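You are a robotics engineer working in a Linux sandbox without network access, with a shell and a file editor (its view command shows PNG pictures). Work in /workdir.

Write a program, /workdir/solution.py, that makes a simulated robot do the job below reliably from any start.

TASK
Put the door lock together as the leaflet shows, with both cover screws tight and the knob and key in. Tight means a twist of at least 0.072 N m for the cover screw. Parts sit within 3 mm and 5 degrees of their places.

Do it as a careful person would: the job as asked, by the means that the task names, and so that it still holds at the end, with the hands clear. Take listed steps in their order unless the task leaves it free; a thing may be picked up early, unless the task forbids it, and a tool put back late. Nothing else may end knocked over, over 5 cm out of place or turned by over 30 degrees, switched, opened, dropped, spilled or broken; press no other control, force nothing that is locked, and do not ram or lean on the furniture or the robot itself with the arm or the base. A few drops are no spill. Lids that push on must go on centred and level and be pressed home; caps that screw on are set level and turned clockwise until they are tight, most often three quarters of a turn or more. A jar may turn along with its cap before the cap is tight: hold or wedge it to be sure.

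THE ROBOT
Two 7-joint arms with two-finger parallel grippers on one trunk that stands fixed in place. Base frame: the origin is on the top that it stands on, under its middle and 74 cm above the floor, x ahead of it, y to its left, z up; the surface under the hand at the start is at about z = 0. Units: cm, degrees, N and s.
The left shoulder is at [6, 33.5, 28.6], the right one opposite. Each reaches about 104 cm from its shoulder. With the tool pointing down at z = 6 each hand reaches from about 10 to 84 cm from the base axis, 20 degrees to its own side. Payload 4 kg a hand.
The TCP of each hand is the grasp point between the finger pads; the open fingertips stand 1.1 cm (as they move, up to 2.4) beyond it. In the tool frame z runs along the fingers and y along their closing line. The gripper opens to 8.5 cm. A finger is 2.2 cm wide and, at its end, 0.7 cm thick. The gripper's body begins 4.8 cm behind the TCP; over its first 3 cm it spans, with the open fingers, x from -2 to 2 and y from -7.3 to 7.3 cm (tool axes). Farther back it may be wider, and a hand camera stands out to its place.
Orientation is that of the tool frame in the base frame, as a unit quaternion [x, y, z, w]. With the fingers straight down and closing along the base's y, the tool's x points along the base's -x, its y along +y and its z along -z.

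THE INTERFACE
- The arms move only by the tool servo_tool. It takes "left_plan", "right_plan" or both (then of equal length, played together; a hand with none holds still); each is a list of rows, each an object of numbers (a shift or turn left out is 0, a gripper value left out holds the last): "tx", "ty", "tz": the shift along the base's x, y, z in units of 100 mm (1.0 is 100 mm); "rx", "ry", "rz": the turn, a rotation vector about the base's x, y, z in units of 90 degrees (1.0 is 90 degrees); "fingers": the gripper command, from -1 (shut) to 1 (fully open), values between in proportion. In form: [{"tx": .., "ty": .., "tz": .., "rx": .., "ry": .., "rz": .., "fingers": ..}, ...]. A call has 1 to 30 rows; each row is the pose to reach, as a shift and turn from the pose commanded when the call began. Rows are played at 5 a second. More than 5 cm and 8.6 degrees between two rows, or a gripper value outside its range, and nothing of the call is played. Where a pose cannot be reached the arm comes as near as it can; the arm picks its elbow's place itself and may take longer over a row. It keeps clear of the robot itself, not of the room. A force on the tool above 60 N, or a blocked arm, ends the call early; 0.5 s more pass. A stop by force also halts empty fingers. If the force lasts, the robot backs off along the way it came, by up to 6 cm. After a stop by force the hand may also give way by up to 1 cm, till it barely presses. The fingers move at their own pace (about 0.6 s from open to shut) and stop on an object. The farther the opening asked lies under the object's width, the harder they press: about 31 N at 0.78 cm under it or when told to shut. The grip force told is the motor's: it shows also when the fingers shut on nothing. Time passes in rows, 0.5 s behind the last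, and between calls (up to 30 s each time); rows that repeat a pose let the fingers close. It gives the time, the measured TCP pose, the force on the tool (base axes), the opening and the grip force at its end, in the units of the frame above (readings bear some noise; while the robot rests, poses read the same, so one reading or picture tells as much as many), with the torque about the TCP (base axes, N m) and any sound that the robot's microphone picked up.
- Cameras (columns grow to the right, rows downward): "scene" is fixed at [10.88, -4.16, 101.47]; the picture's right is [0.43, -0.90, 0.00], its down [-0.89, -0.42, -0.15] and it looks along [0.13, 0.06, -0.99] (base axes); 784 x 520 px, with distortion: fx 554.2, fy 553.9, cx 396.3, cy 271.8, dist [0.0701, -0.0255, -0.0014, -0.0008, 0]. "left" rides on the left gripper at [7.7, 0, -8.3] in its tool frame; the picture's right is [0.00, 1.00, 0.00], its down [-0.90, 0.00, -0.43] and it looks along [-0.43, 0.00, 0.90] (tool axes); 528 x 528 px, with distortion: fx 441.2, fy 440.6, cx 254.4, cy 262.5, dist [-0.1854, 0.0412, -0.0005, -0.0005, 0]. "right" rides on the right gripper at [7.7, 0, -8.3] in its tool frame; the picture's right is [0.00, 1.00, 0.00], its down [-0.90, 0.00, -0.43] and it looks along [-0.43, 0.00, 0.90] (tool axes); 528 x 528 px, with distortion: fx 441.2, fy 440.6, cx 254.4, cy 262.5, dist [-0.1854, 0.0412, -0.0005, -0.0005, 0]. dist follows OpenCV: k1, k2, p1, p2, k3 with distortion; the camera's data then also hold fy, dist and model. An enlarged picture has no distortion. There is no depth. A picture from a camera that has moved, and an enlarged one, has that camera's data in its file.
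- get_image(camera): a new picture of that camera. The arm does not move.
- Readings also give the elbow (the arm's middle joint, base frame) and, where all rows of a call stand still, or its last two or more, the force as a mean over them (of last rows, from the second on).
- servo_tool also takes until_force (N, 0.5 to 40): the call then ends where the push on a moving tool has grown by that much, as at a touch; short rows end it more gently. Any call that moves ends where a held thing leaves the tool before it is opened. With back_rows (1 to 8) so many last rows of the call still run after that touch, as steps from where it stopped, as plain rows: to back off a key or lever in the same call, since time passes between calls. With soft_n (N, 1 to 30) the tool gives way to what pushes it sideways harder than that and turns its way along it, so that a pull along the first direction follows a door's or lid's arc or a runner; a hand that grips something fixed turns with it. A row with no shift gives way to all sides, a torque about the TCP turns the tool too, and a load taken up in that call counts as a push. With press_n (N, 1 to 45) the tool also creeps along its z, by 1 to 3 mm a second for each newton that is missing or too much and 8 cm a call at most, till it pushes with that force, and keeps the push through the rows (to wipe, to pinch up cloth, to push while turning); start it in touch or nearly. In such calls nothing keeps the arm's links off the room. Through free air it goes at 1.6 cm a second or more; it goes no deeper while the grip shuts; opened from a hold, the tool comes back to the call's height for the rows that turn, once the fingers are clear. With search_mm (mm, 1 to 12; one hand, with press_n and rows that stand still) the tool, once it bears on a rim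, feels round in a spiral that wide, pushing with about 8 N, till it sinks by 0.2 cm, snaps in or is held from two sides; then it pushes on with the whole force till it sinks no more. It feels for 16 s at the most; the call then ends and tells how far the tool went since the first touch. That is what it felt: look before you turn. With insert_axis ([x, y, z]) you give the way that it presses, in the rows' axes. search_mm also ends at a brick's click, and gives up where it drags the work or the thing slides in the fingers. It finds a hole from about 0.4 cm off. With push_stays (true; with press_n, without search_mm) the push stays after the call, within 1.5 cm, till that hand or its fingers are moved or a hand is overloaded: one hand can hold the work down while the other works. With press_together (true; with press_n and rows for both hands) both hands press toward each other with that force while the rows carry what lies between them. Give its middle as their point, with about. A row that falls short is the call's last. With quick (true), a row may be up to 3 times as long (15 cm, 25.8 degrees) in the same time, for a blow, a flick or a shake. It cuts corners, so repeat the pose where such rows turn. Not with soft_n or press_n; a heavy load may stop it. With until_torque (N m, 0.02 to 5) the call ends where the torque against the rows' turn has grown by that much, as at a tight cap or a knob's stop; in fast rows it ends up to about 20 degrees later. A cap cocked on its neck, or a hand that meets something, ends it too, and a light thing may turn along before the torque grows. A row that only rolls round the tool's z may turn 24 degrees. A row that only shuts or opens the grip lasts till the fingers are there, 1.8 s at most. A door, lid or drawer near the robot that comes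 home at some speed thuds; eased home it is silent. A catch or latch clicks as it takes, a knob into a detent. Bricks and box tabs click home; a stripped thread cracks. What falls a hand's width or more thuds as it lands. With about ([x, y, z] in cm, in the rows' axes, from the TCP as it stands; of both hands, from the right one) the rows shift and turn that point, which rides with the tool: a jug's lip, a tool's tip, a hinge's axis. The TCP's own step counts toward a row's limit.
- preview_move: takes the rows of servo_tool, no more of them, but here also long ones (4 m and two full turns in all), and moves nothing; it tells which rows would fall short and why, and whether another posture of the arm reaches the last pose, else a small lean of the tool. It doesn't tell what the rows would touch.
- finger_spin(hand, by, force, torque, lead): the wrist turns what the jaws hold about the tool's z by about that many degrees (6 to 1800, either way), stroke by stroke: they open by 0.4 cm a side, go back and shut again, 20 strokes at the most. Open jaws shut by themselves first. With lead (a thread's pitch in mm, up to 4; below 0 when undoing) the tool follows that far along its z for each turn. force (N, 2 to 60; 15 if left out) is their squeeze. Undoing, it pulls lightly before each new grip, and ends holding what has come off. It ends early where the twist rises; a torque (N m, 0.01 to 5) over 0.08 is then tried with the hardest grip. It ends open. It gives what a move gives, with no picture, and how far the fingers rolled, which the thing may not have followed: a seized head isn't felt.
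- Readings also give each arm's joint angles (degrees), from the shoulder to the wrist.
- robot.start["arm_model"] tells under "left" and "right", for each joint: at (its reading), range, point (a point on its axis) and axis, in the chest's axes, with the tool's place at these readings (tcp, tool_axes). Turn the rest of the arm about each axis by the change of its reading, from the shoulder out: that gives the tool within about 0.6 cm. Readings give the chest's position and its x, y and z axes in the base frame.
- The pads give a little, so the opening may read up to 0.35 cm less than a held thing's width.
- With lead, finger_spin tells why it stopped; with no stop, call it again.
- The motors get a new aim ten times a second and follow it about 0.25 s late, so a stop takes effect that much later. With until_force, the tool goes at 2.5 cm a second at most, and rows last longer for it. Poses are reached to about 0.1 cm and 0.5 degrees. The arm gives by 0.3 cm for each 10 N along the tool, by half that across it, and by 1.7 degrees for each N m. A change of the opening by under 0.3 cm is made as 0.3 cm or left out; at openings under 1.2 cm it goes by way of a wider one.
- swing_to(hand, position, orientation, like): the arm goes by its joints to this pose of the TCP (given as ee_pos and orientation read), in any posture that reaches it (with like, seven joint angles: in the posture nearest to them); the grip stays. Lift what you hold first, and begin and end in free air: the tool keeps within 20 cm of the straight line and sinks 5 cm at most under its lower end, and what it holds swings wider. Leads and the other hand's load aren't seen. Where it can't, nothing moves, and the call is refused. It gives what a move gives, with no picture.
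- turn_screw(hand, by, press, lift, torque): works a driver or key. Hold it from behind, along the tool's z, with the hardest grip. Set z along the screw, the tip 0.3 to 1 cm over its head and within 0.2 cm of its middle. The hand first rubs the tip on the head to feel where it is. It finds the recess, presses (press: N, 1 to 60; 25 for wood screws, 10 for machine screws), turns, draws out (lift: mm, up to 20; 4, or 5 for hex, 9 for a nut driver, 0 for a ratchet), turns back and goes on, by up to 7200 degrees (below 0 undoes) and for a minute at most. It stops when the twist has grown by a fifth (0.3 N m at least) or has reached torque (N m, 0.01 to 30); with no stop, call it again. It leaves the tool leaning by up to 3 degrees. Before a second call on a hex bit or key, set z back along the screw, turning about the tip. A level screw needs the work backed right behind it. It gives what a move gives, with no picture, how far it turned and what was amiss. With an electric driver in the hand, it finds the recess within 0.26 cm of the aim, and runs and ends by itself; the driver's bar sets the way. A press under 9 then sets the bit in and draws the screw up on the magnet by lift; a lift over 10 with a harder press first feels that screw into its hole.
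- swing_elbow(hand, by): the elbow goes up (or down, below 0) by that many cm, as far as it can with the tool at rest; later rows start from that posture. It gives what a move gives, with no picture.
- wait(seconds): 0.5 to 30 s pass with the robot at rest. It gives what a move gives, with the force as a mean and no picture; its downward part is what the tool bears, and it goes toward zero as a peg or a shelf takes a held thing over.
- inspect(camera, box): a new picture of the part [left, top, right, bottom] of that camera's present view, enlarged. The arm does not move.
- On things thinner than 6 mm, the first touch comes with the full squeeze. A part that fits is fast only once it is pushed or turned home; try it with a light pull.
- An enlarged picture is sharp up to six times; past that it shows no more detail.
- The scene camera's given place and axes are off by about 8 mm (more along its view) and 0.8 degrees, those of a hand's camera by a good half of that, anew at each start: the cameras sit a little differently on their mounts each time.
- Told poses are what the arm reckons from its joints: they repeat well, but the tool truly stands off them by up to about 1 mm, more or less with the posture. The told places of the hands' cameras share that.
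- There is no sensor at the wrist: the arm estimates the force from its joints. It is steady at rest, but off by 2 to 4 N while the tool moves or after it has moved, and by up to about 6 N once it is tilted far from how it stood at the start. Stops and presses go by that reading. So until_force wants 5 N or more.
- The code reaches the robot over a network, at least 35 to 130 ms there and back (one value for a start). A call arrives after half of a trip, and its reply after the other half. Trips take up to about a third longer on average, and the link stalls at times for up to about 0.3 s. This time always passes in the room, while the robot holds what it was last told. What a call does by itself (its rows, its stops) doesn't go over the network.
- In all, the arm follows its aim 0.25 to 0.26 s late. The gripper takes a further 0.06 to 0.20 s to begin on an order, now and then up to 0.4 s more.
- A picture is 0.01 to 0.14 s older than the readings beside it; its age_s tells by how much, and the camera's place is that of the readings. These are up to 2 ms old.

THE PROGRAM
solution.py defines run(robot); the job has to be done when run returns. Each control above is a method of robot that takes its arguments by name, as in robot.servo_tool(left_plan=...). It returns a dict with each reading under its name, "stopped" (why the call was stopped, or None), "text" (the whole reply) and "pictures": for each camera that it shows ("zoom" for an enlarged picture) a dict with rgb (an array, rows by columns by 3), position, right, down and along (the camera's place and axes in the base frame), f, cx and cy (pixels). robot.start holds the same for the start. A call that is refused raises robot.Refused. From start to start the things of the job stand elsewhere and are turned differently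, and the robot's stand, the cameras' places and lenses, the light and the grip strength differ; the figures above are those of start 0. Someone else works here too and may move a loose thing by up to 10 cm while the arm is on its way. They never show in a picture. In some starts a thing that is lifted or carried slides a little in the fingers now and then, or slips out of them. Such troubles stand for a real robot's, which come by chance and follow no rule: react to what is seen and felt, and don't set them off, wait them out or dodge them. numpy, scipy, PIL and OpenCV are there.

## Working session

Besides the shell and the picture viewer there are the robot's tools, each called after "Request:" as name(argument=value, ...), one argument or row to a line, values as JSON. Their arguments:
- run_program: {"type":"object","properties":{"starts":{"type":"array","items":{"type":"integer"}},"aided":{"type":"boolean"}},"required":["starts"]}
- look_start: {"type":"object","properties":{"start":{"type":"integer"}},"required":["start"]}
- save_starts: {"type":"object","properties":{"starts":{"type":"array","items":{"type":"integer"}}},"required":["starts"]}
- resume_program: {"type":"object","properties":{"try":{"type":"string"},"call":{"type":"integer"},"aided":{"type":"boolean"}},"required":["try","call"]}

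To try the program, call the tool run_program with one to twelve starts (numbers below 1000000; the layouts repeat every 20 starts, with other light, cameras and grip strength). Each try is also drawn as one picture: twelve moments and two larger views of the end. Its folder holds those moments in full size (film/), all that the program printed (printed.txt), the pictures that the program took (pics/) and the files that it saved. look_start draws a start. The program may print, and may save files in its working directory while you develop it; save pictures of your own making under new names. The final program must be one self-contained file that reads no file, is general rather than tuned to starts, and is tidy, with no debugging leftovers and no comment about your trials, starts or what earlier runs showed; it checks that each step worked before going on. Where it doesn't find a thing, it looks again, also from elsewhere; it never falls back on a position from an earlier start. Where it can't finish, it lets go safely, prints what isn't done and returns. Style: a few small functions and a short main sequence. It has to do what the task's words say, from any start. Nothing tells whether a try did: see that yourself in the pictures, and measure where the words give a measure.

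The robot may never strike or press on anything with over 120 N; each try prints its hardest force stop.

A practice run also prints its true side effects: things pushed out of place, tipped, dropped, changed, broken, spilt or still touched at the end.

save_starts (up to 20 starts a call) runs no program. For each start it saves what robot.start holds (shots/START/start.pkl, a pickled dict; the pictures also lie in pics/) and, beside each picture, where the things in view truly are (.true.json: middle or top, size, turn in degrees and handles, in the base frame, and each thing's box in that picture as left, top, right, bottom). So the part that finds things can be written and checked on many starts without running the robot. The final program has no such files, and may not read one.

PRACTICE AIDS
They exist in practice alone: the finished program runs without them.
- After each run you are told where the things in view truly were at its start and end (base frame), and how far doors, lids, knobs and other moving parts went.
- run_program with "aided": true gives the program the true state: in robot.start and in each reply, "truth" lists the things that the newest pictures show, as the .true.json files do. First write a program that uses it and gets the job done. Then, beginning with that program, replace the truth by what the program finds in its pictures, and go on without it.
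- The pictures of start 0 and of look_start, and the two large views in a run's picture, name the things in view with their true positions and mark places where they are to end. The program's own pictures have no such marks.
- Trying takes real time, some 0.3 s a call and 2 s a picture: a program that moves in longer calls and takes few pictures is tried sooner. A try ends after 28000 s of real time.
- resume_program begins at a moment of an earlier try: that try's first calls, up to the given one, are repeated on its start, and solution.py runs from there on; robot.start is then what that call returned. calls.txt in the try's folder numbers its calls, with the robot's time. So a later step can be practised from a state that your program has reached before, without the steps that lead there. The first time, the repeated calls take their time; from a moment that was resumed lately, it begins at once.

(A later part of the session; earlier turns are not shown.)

```bash
cd /workdir; cat dev/e_parts.py dev/f_bench.py dev/h_handling.py
```

```text
# ---------------------------------------------------------------- the things on the table

class Thing:
    """Something on the table. Its pose, where known, is kept relative to its holder: the board, the case or a hand."""

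    def __init__(self, name, shape):
        self.name, self.shape = name, shape
        self.holder, self.frame = None, None
        self.fringe = -0.08

    @property
    def pose(self):
        return self.frame if self.holder is None or self.frame is None else self.holder.pose @ self.frame

    @pose.setter
    def pose(self, frame):
        self.frame = frame if self.holder is None or frame is None else inv(self.holder.pose) @ frame

    def hand_to(self, holder):
        frame, self.holder = self.pose, holder
        self.pose = frame

    @property
    def middle(self):
        return carry(self.pose, self.shape.middle)

    @property
    def skin(self):
        return carry(self.pose, self.shape.skin)


def on_its_side(frame):
    return tilt_of(frame) > 50


@dataclasses.dataclass
class Hold:
    """A way to grip a part. The pads go to the pinch point, where it is width wide, with their tips depth below it;
    inset moves that point across the pads. The yaws count from the part's x axis, and the hand tilts with the part;
    or they count from another axis, which has to lie level, and the hand stays plumb. roll is how far the part lies
    turned over about its x axis. For a low hold the fingertips feel for the ground. A rough hold serves only to move
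    the part to a better place."""
    pinch: tuple
    width: float
    depth: float
    yaws: tuple = (90, 270)
    leans: tuple = (0, 10, -10, 20, -20, 30, -30)
    axis: int = 0
    roll: float = 0.0
    least_tilt: float = 0.0
    inset: float = 0.0
    low: bool = False
    rough: int = 0

    def suits(self, frame):
        lies_right = (not on_its_side(frame @ pose(roll=-self.roll)), abs(frame[2, 1]) < 0.2, on_its_side(frame))
        return lies_right[self.axis] and tilt_of(frame) >= self.least_tilt

    def fits(self, opening):
        less, more = (1.9, 1.0) if self.rough else (0.6, 0.3)
        return max(0.12, self.width - less) < opening < self.width + more

    def headings(self, frame):
        return heading(frame[:, self.axis]) + np.array(self.yaws)

    def tool(self, frame, yaw, lean):
        """The tool's pose on the part lying at frame, at the possible yaw nearest to the given one."""
        yaw = min(self.headings(frame), key=lambda other: abs(wrap(other - yaw)))
        base = (pose(carry(frame, self.pinch), yaw) if self.axis
                else frame @ pose(self.pinch, roll=-self.roll) @ pose(yaw=yaw - heading(frame[:, 0])))
        sin, cos = np.sin(np.radians(abs(lean))), np.cos(np.radians(lean))
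        from_corner = min(1.1, self.depth / (sin + cos if self.low and lean else max(2.5 * sin, 0.01))) + self.inset
        from_tip = (self.depth - from_corner * sin) / cos
        return (base @ pose(pitch=lean) @ DOWN
                @ shift(np.copysign(1, lean) * (1.1 - from_corner), 0, from_tip - fingertip(self.width)))


class Part(Thing):
    """A thing to be handled. It looks the same after a turn by period. seat is its place in the case and home its
    holder on the board; rests are the ways it may lie on the board, the usual one first. It is let go
    drop above its seat, comes there through the offsets in way_in, and may be off by play (level, in height)."""

    def __init__(self, name, shape, seat, holds, period=360, home=None, rests=(np.eye(4),), drop=0.0, way_in=(),
                 play=(0.25, 0.3)):
        super().__init__(name, shape)
        self.seat, self.holds, self.period, self.home, self.rests = seat, holds, period, home, list(rests)
        self.drop, self.way_in, self.play = drop, way_in, play
        self.tiny, self.flat = shape.radius < 1.3, np.ptp(shape.skin[:, 2]) < shape.radius
        self.hides_lock = self.flat and shape.radius > 8
        self.fringe = self.fringe if self.flat else 0.35
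        self.missed, self.looked_at = [], []

    def goals(self):
        """The poses (case frame) in which it may be let go over its seat."""
        return [self.seat @ pose((0, 0, self.drop), turn) for turn in range(0, 360, self.period)]

    def holds_up_to(self, roughest):
        return [hold for hold in self.holds if hold.rough <= roughest]

    def nearest_rest(self, frame):
        return min(self.rests, key=lambda rest: tipped(rest, frame))

    def turn_between(self, frame, other):
        """About the angle between two poses of it, but for a turn that does not show."""
        return np.degrees(norm((frame - other)[:3, 0 if self.period == 360 else 2:3].T).max())

    def has_left(self, frame):
        """Whether it lies so far from this pose that a grip planned there may not suit it."""
        return norm(carry(self.pose - frame, self.shape.middle)) > 1.2 or self.turn_between(self.pose, frame) > 20

    def turns(self, frame, cell, span=360):
        """Level turns, close enough together for a search in cells of this size."""
        span = min(span, 360 if on_its_side(frame) else self.period)
        radius = norm(((self.shape.skin - self.shape.middle) @ frame[:3, :3].T)[:, :2]).max()
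        return np.linspace(-span / 2, span / 2, 1 + 2 * int(np.ceil(np.radians(span) * radius / (4 * cell))))


def lock_parts():
    """The parts in the leaflet's order, and the driver."""
    all_round, along = range(0, 360, 20), (0, 180)
    corner_on = [turn + off for turn in range(45, 360, 90) for off in (0, -20, 20)]
    on_side = functools.partial(Hold, yaws=along, axis=2)
    lengthwise = functools.partial(on_side, (0, 0, 1.1), 2.2, 0.33, leans=(0, 12, -12, 24, -24, 33, -33), low=True)
    by_the_ends = [Hold((0, 1.65, 0.15), 5.1, depth, leans=[0], axis=1, least_tilt=tilt, inset=off, rough=True)
                   for depth, tilt in ((0.45, 0), (0.05, 15), (-0.1, 15), (-0.25, 45)) for off in (0, -0.6, 0.6)]
    parts = [Part("dead bolt", bolt_shape(), shift(*PIVOT, FLOOR),
                  [Hold((0, 8.95, 1.24), 2.58, 0.44),
                   *(Hold((0, y, 0.15), 1.98, 0.14, leans=[0], low=True, rough=True) for y in (4.9, 0.8)),
                   Hold((0, 0, 0.15), 1.98, 0.14, leans=(15, -15, 25, -25, 35, -35), low=True, rough=3),
                   *(Hold((0, y, 0.84), 2.58, depth, along, axis=1, least_tilt=60, rough=True)
                     for y, depth in ((6.8, 0.6), (8.95, 0))),
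                   Hold((0, 8.95, 0.44), 2.58, 0.44, roll=180, rough=True),
                   Hold((0, 7.4, 1.9), 2.58, 0.6, roll=-90, rough=True)],
                  rests=[np.eye(4), pose((0, 0, 1.68), pitch=180), pose((0, 0, 1.29), pitch=90),
                         pose((0, 0, 1.29), pitch=-90), pose((0, 0, 9.2), roll=-90)])]
    parts += [Part(f"lever {n}", lever_shape(), shift(*PIVOT, FLOOR + 0.17 + 0.3 * n),
                   [Hold((0, 2.3, 0.15), 2.2, 0.42), Hold((0, 2.3, 0.15), 2.2, 0.14, leans=[0], low=True),
                    Hold((0, 1.65, 0.15), 5.1, 0.14, along, leans=[0], low=True, rough=True), *by_the_ends,
                    *(Hold((0, y, 0.15), 2.2, 0.14, leans=[0], low=True, rough=2) for y in (0.8, 4))],
                   home=shift(x, 31.05, 0.8), drop=0.4) for n, x in enumerate((4.4, -1.8, -8), 1)]
    parts += [Part("follower", follower_shape(), shift(*HUB, 0.05),
                   [Hold((0, 0, 1.7), 1.8, 0.5, all_round), on_side((0, 0, 1.65), 1.8, 0.6, rough=True)],
                   rests=[np.eye(4), *(pose((0, 0, 0.93), pitch=90) @ pose(yaw=roll) for roll in (-26, 90, 206))]),
              Part("latch", latch_shape(), shift(HUB[0], -1.96, FLOOR),
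                   [Hold((0, 3.65, 0.62), 0.68, 0.35), Hold((0, 0.8, 0.7), 3.72, 0.35, rough=True),
                    Hold((0, 8.8, 1.2), 1.7, 0.6, rough=True)],
                   way_in=[(0.15, -0.8, 1.5), (0.05, -0.1, 1.5), (0, 0, 1.4)]),
              Part("cover", cover_shape(), shift(z=RIM),
                   [Hold((*HUB, 0.85), 2.58, 0.45, (heading(HUB) + 90, heading(HUB) + 270))],
                   home=shift(-6, -19.5, 1.2))]
    parts += [Part(f"screw {n}", screw_shape(), shift(*hole, 1.2),
                   [on_side((0, 0, 2.06), 0.9, 0.44, low=True),
                    on_side((0, 0, 1.96), 1.2, 0.43, yaws=(25, 155, 205, 335), low=True, rough=True),
                    lengthwise(yaws=(70, 90, 110, 250, 270, 290), rough=True),
                    lengthwise(yaws=(40, 55, 125, 140, 220, 235, 305, 320), rough=2),
                    on_side((0, 0, 0.5), 0.5, 0.25, yaws=(0, 25, 155, 180, 205, 335), leans=(0, 20, -20, 33, -33),
                            low=True, rough=3),
                    *(lengthwise(yaws=all_round, leans=leans, inset=inset, rough=3 + round(inset * 2))
                      for leans, inset in (([0], 0.7), ([10, -10], 1.3), ([22, -22], 0.7), ([20, -20], 1.15)))],
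                   period=20, rests=[pose((0, 0, 0.21), pitch=82.7)], drop=0.85, play=(0.5, 0.9))
              for n, hole in enumerate(SCREW_HOLES, 1)]
    parts += [Part("knob", knob_shape(), shift(*HUB, 0.45),
                   [Hold((0, 0, 6), 4.8, 1.4, corner_on, leans=(-10, -20, -30, 0)),
                    on_side((0, 0, 6), 4.8, 1.3), Hold((0, 0, 2.3), 0.8, 0.7, range(0, 360, 90), roll=180, rough=True)],
                   period=90, home=shift(13.5, -4.5, 0.3),
                   rests=[np.eye(4), pose((0, 0, 7.7), pitch=180),
                          *(pose((0, 0, 0.47), pitch=72) @ pose(yaw=roll) for roll in range(0, 90, 15))]),
              Part("key", key_shape(), shift(*KEYHOLE, 0.05),
                   [Hold((0, 0, 6.05), 0.42, 1.0, along), on_side((0, 0, 6.05), 2.52, 0.2, low=True)],
                   home=shift(13.7, 4, 0.2), rests=[pose((0, 0, 0.6), roll=side * 94) for side in (1, -1)]),
              Part("driver", driver_shape(), DRIVER_HOME,
                   [Hold((0, 0, 20.2), 4.2, 1.7, [180], leans=[0]), on_side((0, 0, 18), 4.2, 1.2),
                    *(on_side((0, 0, z), 4.2, 0.8, rough=True) for z in (15, 19))], home=DRIVER_HOME,
                   rests=[np.eye(4), *(pose((0, 0, 2.1), pitch=90) @ pose(yaw=roll) for roll in (0, 90, 270))])]
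    return {part.name: part for part in parts}


# ---------------------------------------------------------------- the workbench

FAR_ENOUGH = 2.0


class Unfinished(Exception):
    """A step of the job could not be done."""


class Bench:
    """The two hands and what is known of the things on the table."""

    def __init__(self, robot):
        self.hands = [Hand(robot, "left"), Hand(robot, "right")]
        self.parts = lock_parts()
        self.case, self.board = Thing("case", case_shape()), Thing("board", board_shape())
        self.leaflet, stand = Thing("leaflet", leaflet_shape()), Thing("stand", stand_shape())
        stand.pose = np.eye(4)
        self.things = [self.case, self.board, self.leaflet, stand, *self.parts.values()]
        self.landmark = self.case

    def lay_out(self, case_pose):
        """Notes where the case lies, and with it the board and the holders on it."""
        self.board.pose = case_pose
        for thing in (self.case, self.leaflet):
            thing.holder, thing.frame = self.board, np.eye(4)
        for part in self.parts.values():
            part.holder, part.frame = self.board, part.home

    def places_of(self, part):
        """The poses of the part in its seat and in its holder, if it has one."""
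        return [thing.pose @ place for thing, place in ((self.case, part.seat), (self.board, part.home))
                if place is not None]

    def known(self):
        return [thing for thing in self.things if thing.frame is not None]

    def clearance(self, shape, frame, ignore=()):
        """How near a shape at this pose comes to the things."""
        gap, middle = FAR_ENOUGH, carry(frame, shape.middle)
        for thing in self.known():
            if thing not in ignore and norm(thing.middle - middle) < thing.shape.radius + shape.radius + gap:
                between = inv(thing.pose) @ frame
                gap = min(thing.shape.distance(carry(between, shape.skin), gap),
                          shape.distance(carry(inv(between), thing.shape.skin), gap))
        return gap

    def settle(self, part, frame, below=None, way=(0, 0, 1), size=0.7):
        """How far the part has to go from this pose along the way for its core, of this size, to lie on top of the
        things below it."""
        middle, low, high = carry(frame, part.shape.middle), -4.0, 4.0
        core = middle + (carry(frame, part.shape.skin) - middle) * (size, size, 1)
        below = below or [self.case, self.board, *(other for other in self.parts.values() if other.flat)]
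        screens = [(thing.shape, thing.pose, -0.01) for thing in below if thing.frame is not None]
        while high - low > 0.03:
            height = (low + high) / 2
            free = in_sight(core + height * np.array(way), middle + (0, 0, 500), screens, part.shape)
            low, high = (low, height) if len(free) == len(core) else (height, high)
        return high

    def rested(self, part, frame):
        """The nearest pose in which the part rests: on the board, the table or other things, or in its places."""
        def nearby(place):
            turned = pose(yaw=yaw_and_lean(frame @ inv(place) @ DOWN)[0]) @ place
            return shift(*carry(frame - turned, part.shape.middle)[:2]) @ turned

        poses = [nearby(place) for place in self.places_of(part) if norm((place - frame)[:2, 3]) < 1.5]
        for lying in (nearby(self.board.pose @ rest) for rest in part.rests):
            poses += [raised(lying, height) for height in (0, -BOARD_TOP, self.settle(part, lying, size=0.3))]
        return min(poses, key=lambda other: norm(carry(other - frame, part.shape.skin)).max())

    def route(self, hand, end):
        """The poses up, across and down to the end, no higher than what stands in the way asks for."""
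        start, load = hand.pose, hand.load
        movers = [(gripper_shape(round(hand.opening, 1)), np.eye(4))] + ([(load.shape, load.frame)] if load else [])
        for height in np.arange(min(start[2, 3], end[2, 3]), 50, 1.0):
            up, over = (raised(tool, max(0, height - tool[2, 3])) for tool in (start, end))
            across = [up] + hand.way(up, over)
            if all(self.clearance(shape, tool @ frame, [load]) > 1.2 for tool in across for shape, frame in movers):
                break
        return hand.way(start, up) + across + [over] + hand.way(over, end)

    def travel(self, hand, target, opening=None):
        """Takes a hand to the target and tells whether it got there. Where the arm cannot follow the direct way, or
        has far to go with an empty hand, it goes by its joints, high up."""
        if max(hand.strains([target])) > 1.4:
            return False
        far = not hand.load and np.abs(hand.read("joint angles") - hand.posture(target)).max() > 40
        if far or not hand.can_follow(route := self.route(hand, target)):
            hand.swing_above(target)
            if not hand.can_follow(route := self.route(hand, target)):
                return False
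        return hand.play(route, opening)

    def bring(self, hand, target):
        """Takes a hand with its load to the target."""
        if not (self.travel(hand, target) or self.travel(hand, target)):
            raise Unfinished(f"the arm cannot bring the {hand.load.name} to its place")

    def park(self, hand):
        """Takes a hand to its own side of the table."""
        rest = pose((26, 64 * hand.sign, HIGH), 170 * hand.sign) @ DOWN
        if not hand.is_at(rest):
            self.travel(hand, rest)

    def work_with(self, hand):
        """Parks the other hand. Each arm reckons the places on the table a little differently."""
        self.park(self.hands[hand is self.hands[0]])
        if hand.board_pose is not None:
            self.board.pose, self.case.frame = hand.board_pose, raised(self.case.frame, -self.case.frame[2, 3])

    def screens(self, hand=None):
        """What may stand in the way of a camera: the things, and the fingers of the hand if one is given."""
        fingers = [(gripper_shape(round(hand.opening, 1), with_wrist=False), hand.pose, 0.03)] if hand else []
        return [(thing.shape, thing.pose, thing.fringe) for thing in self.known()] + fingers

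    def look(self, hand, points=None, margin=0.5):
        """A view from the hand, enlarged around the points if there are any."""
        return View(hand.picture(points, margin), hand.mount, self.screens(hand))


# ---------------------------------------------------------------- choosing a grip

SPARE_SPOTS = [(-6, 14), (2, 14), (-6, 23), (1, 23), (11, 23)]
LEANS_AFTER_RIGHTING = np.array([33, 27, 40])
KNOB_TIPPING = pose((0, 0, 1.6), pitch=82)
EASY_ENOUGH = 3.2
ROOM_TO_GRIP, ROOM_TO_LET_GO = 1.6, 0.45
# From roomy to tight: the cost, how much wider than the part the fingers open, and the clearance that they need.
SQUEEZES = [(0, ROOM_TO_GRIP, 0.3), (0.3, 0.9, 0.2), (0.6, 0.9, 0.05), (1, 0.6, -0.05), (3, 0.45, -0.12)]


@dataclasses.dataclass
class Move:
    """A way to take a part and bring it to a goal (case frame)."""
    cost: float
    hand: Hand
    hold: Hold
    yaw: float
    lean: float
    goal: np.ndarray = None
    opening: float = FULL_OPENING

    def tool(self, frame):
        return self.hold.tool(frame, self.yaw, self.lean)


def room_at(bench, part, hold, tool, opening):
    """How freely the gripper comes down to this pose."""
    gripper = gripper_shape(round(opening, 1))
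    return min(bench.clearance(gripper, raised(tool, height), [part]) for height in (0.35 * hold.low, 1, 2.5, 5))


def effort(hand, tool):
    """A cost that grows steeply as the arm's joints near their limits at this pose."""
    strain = max(*hand.strains([tool, raised(tool, 8)]), 0.7)
    stretched = max(hand.strains([raised(tool, 22)])) > 1.3
    return strain + 10 * max(0, strain - 0.92) + 0.5 * stretched if strain < 1.04 else np.inf


def setbacks(part, hand, hold, tool):
    """A cost for a grip that is like the ones that have failed at this place."""
    offs = [(other is hand, way is hold, as_six(inv(missed) @ tool)) for other, way, missed in part.missed]
    return sum(0.4 * same_hold + 1.5 * (same_hand and norm(off[3:]) < 25)
               for same_hand, same_hold, off in offs if norm(off[:3]) < 3)


def moves(bench, part, start, goals, holds):
    """The moves from start to one of the goals (cost, pose) that the arms can reach, with the tool's two poses."""
    for hold, hand in itertools.product([hold for hold in holds if goals and hold.suits(start)], bench.hands):
        turn = tipped(start, goals[0][1])
        leans = turn - LEANS_AFTER_RIGHTING if turn > 50 else hold.leans
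        for yaw, lean in itertools.product(hold.headings(start), leans):
            taking = hold.tool(start, yaw, lean)
            least, roll = effort(hand, taking), hand.posture(taking)[6]
            fixed = (abs(lean - leans[0]) / 80 + norm(start[:3, 3] - hand.shoulder) / 300
                     + 0.3 * (hold.rough + hold.low) + setbacks(part, hand, hold, taking))
            for onward, goal in goals if least < np.inf else []:
                setting = bench.case.pose @ goal @ inv(start) @ taking
                cost = (max(least, effort(hand, setting)) + norm((setting @ hand.eye - bench.case.pose)[:2, 3]) / 50
                        + abs(roll - hand.posture(setting)[6]) / 1500)
                if cost < np.inf:
                    yield Move(fixed + cost + onward, hand, hold, yaw, lean, goal), taking, setting


def sees_it(bench, move, part, start):
    """Whether the hand's camera has a free view of a small part while the fingers come down to it."""
    eye = (raised(move.tool(start), 2) @ move.hand.eye)[:3, 3]
    point = carry(raised(start, -0.1), [part.shape.middle])
    return not part.tiny or len(in_sight(point, eye, bench.screens(), part.shape)) > 0


def plan(bench, part, start, goals, holds):
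    """The easiest move of the part from start to one of the goals for which the gripper has room, or None."""
    options = sorted(moves(bench, part, start, goals, holds), key=lambda option: option[0].cost)
    for penalty, extra, margin in SQUEEZES:
        cramped = set()
        for move, taking, setting in options:
            width = move.hold.width
            if (id(taking) in cramped or room_at(bench, part, move.hold, taking, width + extra) < margin
                    or room_at(bench, part, move.hold, taking, width - 0.3) < -0.1
                    or not sees_it(bench, move, part, start)):
                cramped.add(id(taking))
            elif room_at(bench, part, move.hold, setting, width + ROOM_TO_LET_GO) > np.clip(margin, -0.05, 0.05):
                return dataclasses.replace(move, cost=move.cost + penalty, opening=width + extra)
    return None


def free_places(bench, part, rest):
    """Places on the board (case frame) with room for the part to lie in this rest."""
    for (x, y), yaw in itertools.product(SPARE_SPOTS, range(0, 360, 45)):
        place = pose((x, y, 0), yaw) @ shift(*-carry(rest, part.shape.middle)[:2]) @ rest
        frame = bench.case.pose @ place
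        if (bench.clearance(part.shape, frame, [part, bench.board]) > 1.5
                and bench.clearance(part.shape, raised(frame, 0.4), [part]) > 0.3):
            yield place


def stages(bench, part, rest, goals, roughest=0):
    """The best free places (cost, pose) from which the part, laid there in this rest, can go on to the goals."""
    places = [(move.cost, place) for place in (free_places(bench, part, rest) if goals else [])
              if (move := plan(bench, part, bench.case.pose @ place, goals, part.holds_up_to(roughest)))]
    return sorted(places, key=lambda stage: stage[0])[:24]


def anywhere(bench, part):
    """All free places (cost, pose) to let go of the part at, leaning as it does now."""
    return [(2, place) for place in free_places(bench, part, raised(part.pose, 0.3 - part.skin[:, 2].min()))]


def detours(bench, part, goals):
    """Lists of places to lay the part down on, each a move farther from the goals, and at last any free places.
    A flat part that is turned over is righted by way of its last rest, the knob by way of its side."""
    present = part.nearest_rest(part.pose)
    if part.name == "knob" and tilt_of(present) > 130:
        yield [(cost, place @ pose(yaw=turn)) for cost, place in stages(bench, part, KNOB_TIPPING, goals)
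               for turn in range(0, 360, 90)]
    places = stages(bench, part, present, goals) or stages(bench, part, part.rests[0], goals)
    yield places
    for rest in [part.rests[-1], present] if part.flat and on_its_side(present) else [present]:
        places = stages(bench, part, rest, places[::1 if part.flat else 3], 1)
        yield places
    yield anywhere(bench, part)


def next_move(bench, part):
    """The part's next move: to its seat, or else to a place that allows a better grip. None if there is none."""
    goals = [(0, goal) for goal in part.goals()]
    direct = plan(bench, part, part.pose, goals, part.holds_up_to(0))
    if direct and direct.cost < EASY_ENOUGH:
        return direct
    detour = next(filter(None, (plan(bench, part, part.pose, places, part.holds_up_to(roughest))
                                for places in detours(bench, part, goals)
                                for roughest in (2 + len(part.missed), np.inf))), None)
    return min(filter(None, (direct, detour)), key=lambda move: move.cost, default=None)


def next_drag(bench, part):
    """A move that drags a lever to where there is most room to grip it, with the fingertips pressed on it: on its
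    lower side if they can be."""
    goals = []
    for far, turn in itertools.product((1.2, 1.8, 2.8, 4), range(0, 360, 45)):
        step = carry(pose(yaw=heading(part.pose[:, 1]) + turn), (far, 0, 0))
        *_, end = way = [shift(*share * step) @ part.pose for share in np.linspace(0, 1, 13)]
        if all(bench.clearance(part.shape, raised(frame, 0.15), [part]) > -0.1 for frame in way):
            room = max(min(room_at(bench, part, hold, hold.tool(end, yaw, 0), hold.width + extra) + allowance
                           for extra, allowance in ((0.6, 0), (-0.3, 0.15))) - 0.25 * (hold.depth < 0.1)
                       for hold in part.holds if hold.suits(end) for yaw in hold.headings(end))
            goals.append((far / 10 - 5 * min(room, 0.4), inv(bench.case.pose) @ end))
    slope = part.pose[2, 0]
    presses = [Hold((x * np.sign(-slope), y, 0.3), 0, -1.1 * abs(slope), leans=[0], axis=1, rough=4 * rank)
               for rank, x in enumerate((1.1, 0.3, -0.3)) for y in (-0.3, 1.2, 3)]
    return plan(bench, part, part.pose, goals, presses)
```

```bash
cd /workdir; cat dev/g_finding.py
```

```text
# ---------------------------------------------------------------- finding things

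LOOKOUTS = [(33, 8), (33, 33), (33, -8), (44, -20), (33, -33), (44, 20), (24, 20), (24, -20), (44, 44), (44, -44)]
SEARCH_RANGE = 24
CALIBRATION_VIEWS = [(-100, 30, 24), (-80, -15, 22), (0, 5, 26), (80, -15, 22), (100, 30, 21)]
LEVEL = (0.3, 0.3, 0.3, 1, 1, 2)
LOOSE = (0.3, 0.3, 0.5, 5, 5, 4)
AT_REST = (0.3, 0.3, 0.08, 0.1, 0.1, 4)
LYING = (0.3, 0.3, 0.005, 0.1, 0.1, 4)
DRIFT = (0.2, 0.2, 0.1, 0.05, 0.05, 0.4)
ON_PIN = (0.04, 0.04, 0.15, 0.1, 0.1, 1.5)
STANDING = (0.08, 0.08, 0.4, 2, 2, 0.1)
GLIMPSED, SEEN, CLEARLY_SEEN = 0.53, 0.62, 0.72


def go_above(bench, x, y):
    """Takes the nearer hand's camera high above this place and returns the hand."""
    hand = bench.hands[int(y < 0)]
    bench.work_with(hand)
    bench.travel(hand, hand.aiming_at(np.array([x, y, 0]), HIGH + 11, 90 * hand.sign, 25.5))
    return hand


def find_case(bench):
    shape = bench.case.shape
    for x, y in LOOKOUTS:
        view = bench.look(go_above(bench, x, y))
        for _, guess in search(shape, view, pose((x, y, BOARD_TOP)), 22, range(0, 360, 3), 0.25, 2):
            found, share = locate(shape, view, [raised(guess, z) for z in (-0.8, 0, 0.8)], 1, [-1.5, 0, 1.5], LEVEL)
            if share > 0.6:
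                return bench.lay_out(pose(found[:3, 3], heading(found[:, 0])))
    raise Unfinished("the lock case was not found")


def calibrate(bench, hand):
    """Finds how the camera sits on the hand, and where the case lies, from several views of the case."""
    bench.work_with(hand)
    case, corners, sights = bench.case, level(rectangle(-5, 5, -7, 7), 1.5), []
    for turn, pitch, distance in CALIBRATION_VIEWS:
        yaw = heading(case.middle - hand.shoulder) + 180 + hand.sign * turn
        hand.play(bench.route(hand, hand.aiming_at(case.middle, distance, yaw, pitch)))
        view = View(hand.picture(), hand.mount)
        found, share = locate(case.shape, view, [raised(case.pose, z) for z in np.linspace(-1.6, 1.6, 9)], 2.5,
                              [-1, 0, 1], LEVEL)
        if share > 0.6:
            sights.append((view.told, carry(inv(view.camera) @ found, corners)))
    if len(sights) < 4:
        raise Unfinished("the case was not seen well enough")

    def misfit(values):
        lying = carry(case.pose @ pose(values[6:9], values[9]), corners)
        return np.ravel([carry(told @ motion(values[:6]), seen) - lying for told, seen in sights])

    values = least_squares(misfit, np.zeros(10)).x
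    hand.mount = motion(values[:6])
    bench.board.pose = hand.board_pose = case.pose @ pose(values[6:9], values[9])


def register(bench, hand):
    """Measures anew where the lock lies for this hand in its present posture."""
    if norm((hand.pose - bench.case.pose)[:2, 3]) > 13:
        return
    landmark, view = bench.landmark, bench.look(hand)
    found, share = best_fit([refine(landmark.shape, view, landmark.pose, DRIFT, 0.12),
                             locate(landmark.shape, view, [landmark.pose], 0.5, [0], DRIFT)])
    if share > 0.55:
        bench.case.pose = found @ inv(landmark.pose) @ bench.case.pose


def fit_lying_screw(shape, view, guess):
    """The pose of a screw that lies about there, and how well its outline, colour and thread bear it out."""
    (_, near), = search(shape, view, guess, 0.4, range(-6, 7, 3), 0.03)
    found, share = refine(shape, view, near, LYING, 0.08)
    return found, (share + colour_score(shape, view, found)) / 2 + 0.45 * share * thread_score(view, found) - 0.07


def recognise(bench, part, view, guess, slack, span):
    """Poses of the part within slack and a span of turns from the guess: each with how well the picture bears it
    out, and with a handicap if it is not a pose at rest."""
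    def at_rest(frame):
        resting, ray = bench.rested(part, frame), view.camera[:3, 3] - carry(frame, part.shape.middle)
        along_ray = shift(*carry(resting - frame, part.shape.middle)[2] * ray[:2] / ray[2])
        found, share = refine(part.shape, view, along_ray @ resting, AT_REST)
        if part.shape.metal and on_its_side(found):
            share += 0.25 * (colour_score(part.shape, view, found) - 0.35)
        return found, share, 0

    if part.tiny and not on_its_side(guess):
        return [(*refine(part.shape, view, raised(guess, z), STANDING, 0.15), 0) for z in (0, 0.2, 0.4, 0.6)]
    turns = part.turns(guess, 0.08, span)
    if part.tiny:
        return [(*fit_lying_screw(part.shape, view, near), 0) for scoring in (colour_scores, edge_scores)
                for _, near in search(part.shape, view, guess, slack, turns, 0.08, 2, scoring)]
    (_, near), = search(part.shape, view, guess, slack, turns, 0.08)
    leaning = refine(part.shape, view, near, LOOSE)
    if not part.flat:
        nearest = part.nearest_rest(near)
        rolls = [inv(nearest) @ rest for rest in part.rests if abs(tilt_of(rest) - tilt_of(nearest)) < 5]
        return [*(at_rest(near @ roll) for roll in rolls), (*leaning, 0.25)]
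    resting = at_rest(near)
    if max(resting[1], leaning[1]) < CLEARLY_SEEN:
        leaning = rock(part.shape, view, leaning, LOOSE)
    return [resting, at_rest(leaning[0]), (*leaning, 0.1), (*refine(part.shape, view, guess, LOOSE), 0.12)]


def examine(bench, hand, part, guess, slack, enough=SEEN, height_doubt=0.19):
    """Takes a close look for the part within slack of the guess: its pose, or None, and how clearly it was seen."""
    view = bench.look(hand, carry(guess, part.shape.skin), slack)
    fits = recognise(bench, part, view, guess, slack, 16)
    share, others = max(share - handicap for _, share, handicap in fits), []
    if share < CLEARLY_SEEN or part.name == "follower":
        others += recognise(bench, part, view, guess, slack + 0.5, 360)
    if share > 0.4 and is_wrong_side_up(part, view, best_fit(fits)[0]):
        for roll in (90, 180, 270):
            rolled = guess @ pose(part.shape.middle, pitch=roll) @ shift(*-part.shape.middle)
            others += recognise(bench, part, view, rolled, slack + 0.5, 30)
    fits += [(found, share, handicap + 0.05) for found, share, handicap in others]
    for found, share, _ in sorted(fits, key=lambda fit: fit[2] - fit[1]):
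        found = fit_on_pin(bench, part, view) if is_on_pin(bench, part, found) else found
        if (share > enough and has_room(bench, part, found) and not is_a_twin(bench, part, found, height_doubt)
                and not is_edge_on(part, view, found) and not is_wrong_side_up(part, view, found)):
            return found, share
    return None, 0.0


def is_on_pin(bench, part, frame):
    """Whether this is the pose of a lever on the levers' pin."""
    off = carry(frame - bench.case.pose @ part.seat, part.shape.skin)
    return part.name.startswith("lever") and norm(off).max() < 0.65


def fit_on_pin(bench, part, view):
    """The levers lie alike, one on another. Of one that is seen on their pin, the height and turn that fit best."""
    seat = bench.case.pose @ part.seat
    starts = [raised(seat, -0.3), raised(seat, 0.3), *(seat @ pose(yaw=turn) for turn in range(-6, 7, 2))]
    return best_fit(refine(part.shape, view, start, ON_PIN, 0.12, start) for start in starts)[0]


def is_a_twin(bench, part, frame, height_doubt):
    """Whether what was seen at this pose is a known part that looks the same: it is not clearly above that part."""
    offs = [thing.middle - carry(frame, part.shape.middle) for thing in bench.known() if thing is not part]
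    return any(norm(off[:2]) < 0.5 and off[2] > -height_doubt for off in offs)


def is_wrong_side_up(part, view, frame):
    """The bolt looks much the same from both sides but for its pin. Whether that speaks against this pose."""
    pin, over = pin_shape(), tilt_of(frame) > 130
    upright = frame @ part.rests[1] if over and part.name == "dead bolt" else frame
    if part.name != "dead bolt" or len(view.edges(pin, upright)[0]) < 20:
        return False
    _, share = refine(pin, view, upright, (0.1, 0.1, 0.02, 1, 1, 0.1), 0.15)
    return share > 0.3 if over else share < 0.15


def is_edge_on(part, view, frame):
    """Whether a flat part that leans like this would show too little of its face to be told from any straight edge."""
    eye = carry(inv(frame), view.camera[:3, 3]) - part.shape.middle
    return part.flat and abs(eye[2]) < 0.45 * norm(eye) and tipped(part.nearest_rest(frame), frame) > 6


def has_room(bench, part, frame):
    """Whether the part could lie there: in its seat or holder, or else without being inside something."""
    if any(norm((place - frame)[:3, 3]) < 1 for place in bench.places_of(part)):
        return True
    doubtful = [part, bench.leaflet, bench.board, *(other for other in bench.parts.values() if other.tiny)]
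    return (bench.clearance(part.shape, frame, doubtful) > (-0.2 if part.tiny else -0.4)
            and bench.settle(part, frame, [bench.board]) < 0.7)


def matches(bench, part, view, rest, reach):
    """The scores and poses of the best matches for a part that lies like this, within reach below the camera."""
    cell, found = min(0.2, 0.1 + 0.02 * part.shape.radius), []
    tall = np.ptp(carry(rest, part.shape.skin)[:, 2]) > 1.2 * part.shape.radius
    tiles = 3 if tall and reach > 12 else 1
    cues = [(colour_scores, 0.55)] * bool(part.shape.metal and on_its_side(rest)) + [(edge_scores, 0.15)]
    for tile in itertools.product((2 * np.arange(tiles) + 1 - tiles) * reach / tiles, repeat=2):
        offset = view.camera[:2, 3] + tile - carry(rest, part.shape.middle)[:2]
        for scoring, least in cues[:1 if part.tiny else 2]:
            fits = search(part.shape, view, shift(*offset, bench.board.pose[2, 3]) @ rest, reach / tiles,
                          part.turns(rest, cell), cell, reach // 2 // tiles ** 2 + 1, scoring)
            found += [(score, frame) for score, frame in fits if score > least]
    return found


def ways_to_lie(part, astray):
    """The poses to try for a part, each with how far from the camera. A part that has gone astray may lie on any
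    side, on top of other things or, if it is flat, against them."""
    sides = part.rests if part.period == 360 else part.rests[:3]
    rests = sides + [raised(rest, 2) for rest in sides] if astray else sides[:1]
    if part.name == "dead bolt":
        rests += [pose((0, 0, -1), roll=12), pose((0, 0, 1.2), roll=-15)]
    leaning = itertools.product((1, 3), range(-75, 76, 25), (-20, 0, 20)) if astray and part.flat else []
    return ([(rest, SEARCH_RANGE) for rest in rests]
            + [(pose((0, 0, z), 0, pitch, roll) @ shift(*-part.shape.middle), 10) for z, pitch, roll in leaning])


def candidates(bench, part, view, astray):
    """Likely poses of a part, the best first and one for each place, but for those looked at twice in vain."""
    eye, places = view.camera[:3, 3], []
    found = [fit for rest, reach in ways_to_lie(part, astray) for fit in matches(bench, part, view, rest, reach)]
    yield from (home for home in bench.places_of(part)[1:] if norm(home[:2, 3] - eye[:2]) < SEARCH_RANGE)
    for _, frame in sorted(found, key=lambda fit: -fit[0]):
        ray = eye - carry(frame, part.shape.middle)
        height = bench.settle(part, frame, None if astray else [bench.board], ray / ray[2])
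        frame = shift(*height * ray / ray[2]) @ frame
        skin = carry(frame, part.shape.skin)
        if (abs(height) < 1.3 and not is_edge_on(part, view, frame) and (astray or has_room(bench, part, frame))
                and all(norm(skin - other).max() > 0.3 for other in places)
                and sum(any(norm(skin - other).max() < 1 for other in tried) for tried in part.looked_at) < 2
                and len(in_sight(skin, eye, view.screens, part.shape)) > 0.4 * len(skin)):
            places.append(skin)
            yield frame


def sightings(bench, hand, part, picture, astray):
    """Examines the likely places of a part in the hand's picture: poses and how clearly it was seen, the best first."""
    seen, tried, view = [], [], View(picture, hand.mount, bench.screens(hand))
    view.ignore_known_edges()
    for guess in itertools.islice(candidates(bench, part, view, astray), 8 if astray or part.tiny else 4):
        found, share = examine(bench, hand, part, guess, 0.8, height_doubt=1.0)
        if found is None:
            tried.append(carry(guess, part.shape.skin))
        else:
            seen.append((found, share))
            if share > (0.85 if astray and part.flat else CLEARLY_SEEN):
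                break
    part.looked_at = [*part.looked_at[-4:], tried]
    return sorted(seen, key=lambda sighting: -sighting[1])


def survey(bench):
    """Looks over the table from one place after another till all parts are found, or no place is left."""
    for x, y in LOOKOUTS:
        if all(part.frame is not None for part in bench.parts.values()):
            return
        hand, unseen = go_above(bench, x, y), []
        picture = hand.picture()
        for part in sorted(bench.parts.values(), key=lambda part: part.tiny):
            if part.tiny and part.frame is not None and not has_room(bench, part, part.pose):
                part.frame = None
            if part.frame is None and not (part.tiny and any(other.tiny for other in unseen)):
                part.pose = next((found for found, _ in sightings(bench, hand, part, picture, astray=False)), None)
                unseen += [part] * (part.frame is None)


def look_closely(bench, hand, part, guess):
    """Looks for a part at this pose from near by, from up to three sides: its pose, or None."""
    middle = carry(guess, part.shape.middle)
    views = [hand.aiming_at(middle, distance, heading(middle - hand.shoulder) + 180 + hand.sign * turn, 10)
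             for distance in (21, 28, 36) for turn in (-90, 90, 0)]
    free = [tool for tool in views
            if max(hand.strains([tool])) < 1 and bench.clearance(gripper_shape(FULL_OPENING), tool) > 1.5]
    for tool in free[:3]:
        bench.travel(hand, tool, FULL_OPENING)
        register(bench, hand)
        found, _ = examine(bench, hand, part, guess, 1.0)
        if found is not None:
            return found
    return None


def look_for(bench, part, lookouts):
    """Finds a part that has gone astray, from one place after another. What is in doubt gets a close look, or two."""
    refuted, part.looked_at = [], []
    for x, y in lookouts:
        hand = go_above(bench, x, y)
        for found, share in sightings(bench, hand, part, hand.picture(), astray=True)[:3]:
            middle = carry(found, part.shape.middle)
            if sum(norm(middle - other) < 1 for other in refuted) < 2:
                sure = share > CLEARLY_SEEN and not part.flat and part.name != "knob"
                part.pose = found if sure else look_closely(bench, hand, part, found)
                if part.frame is not None:
                    return
                refuted.append(middle)
    raise Unfinished(f"the {part.name} was not found")
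```

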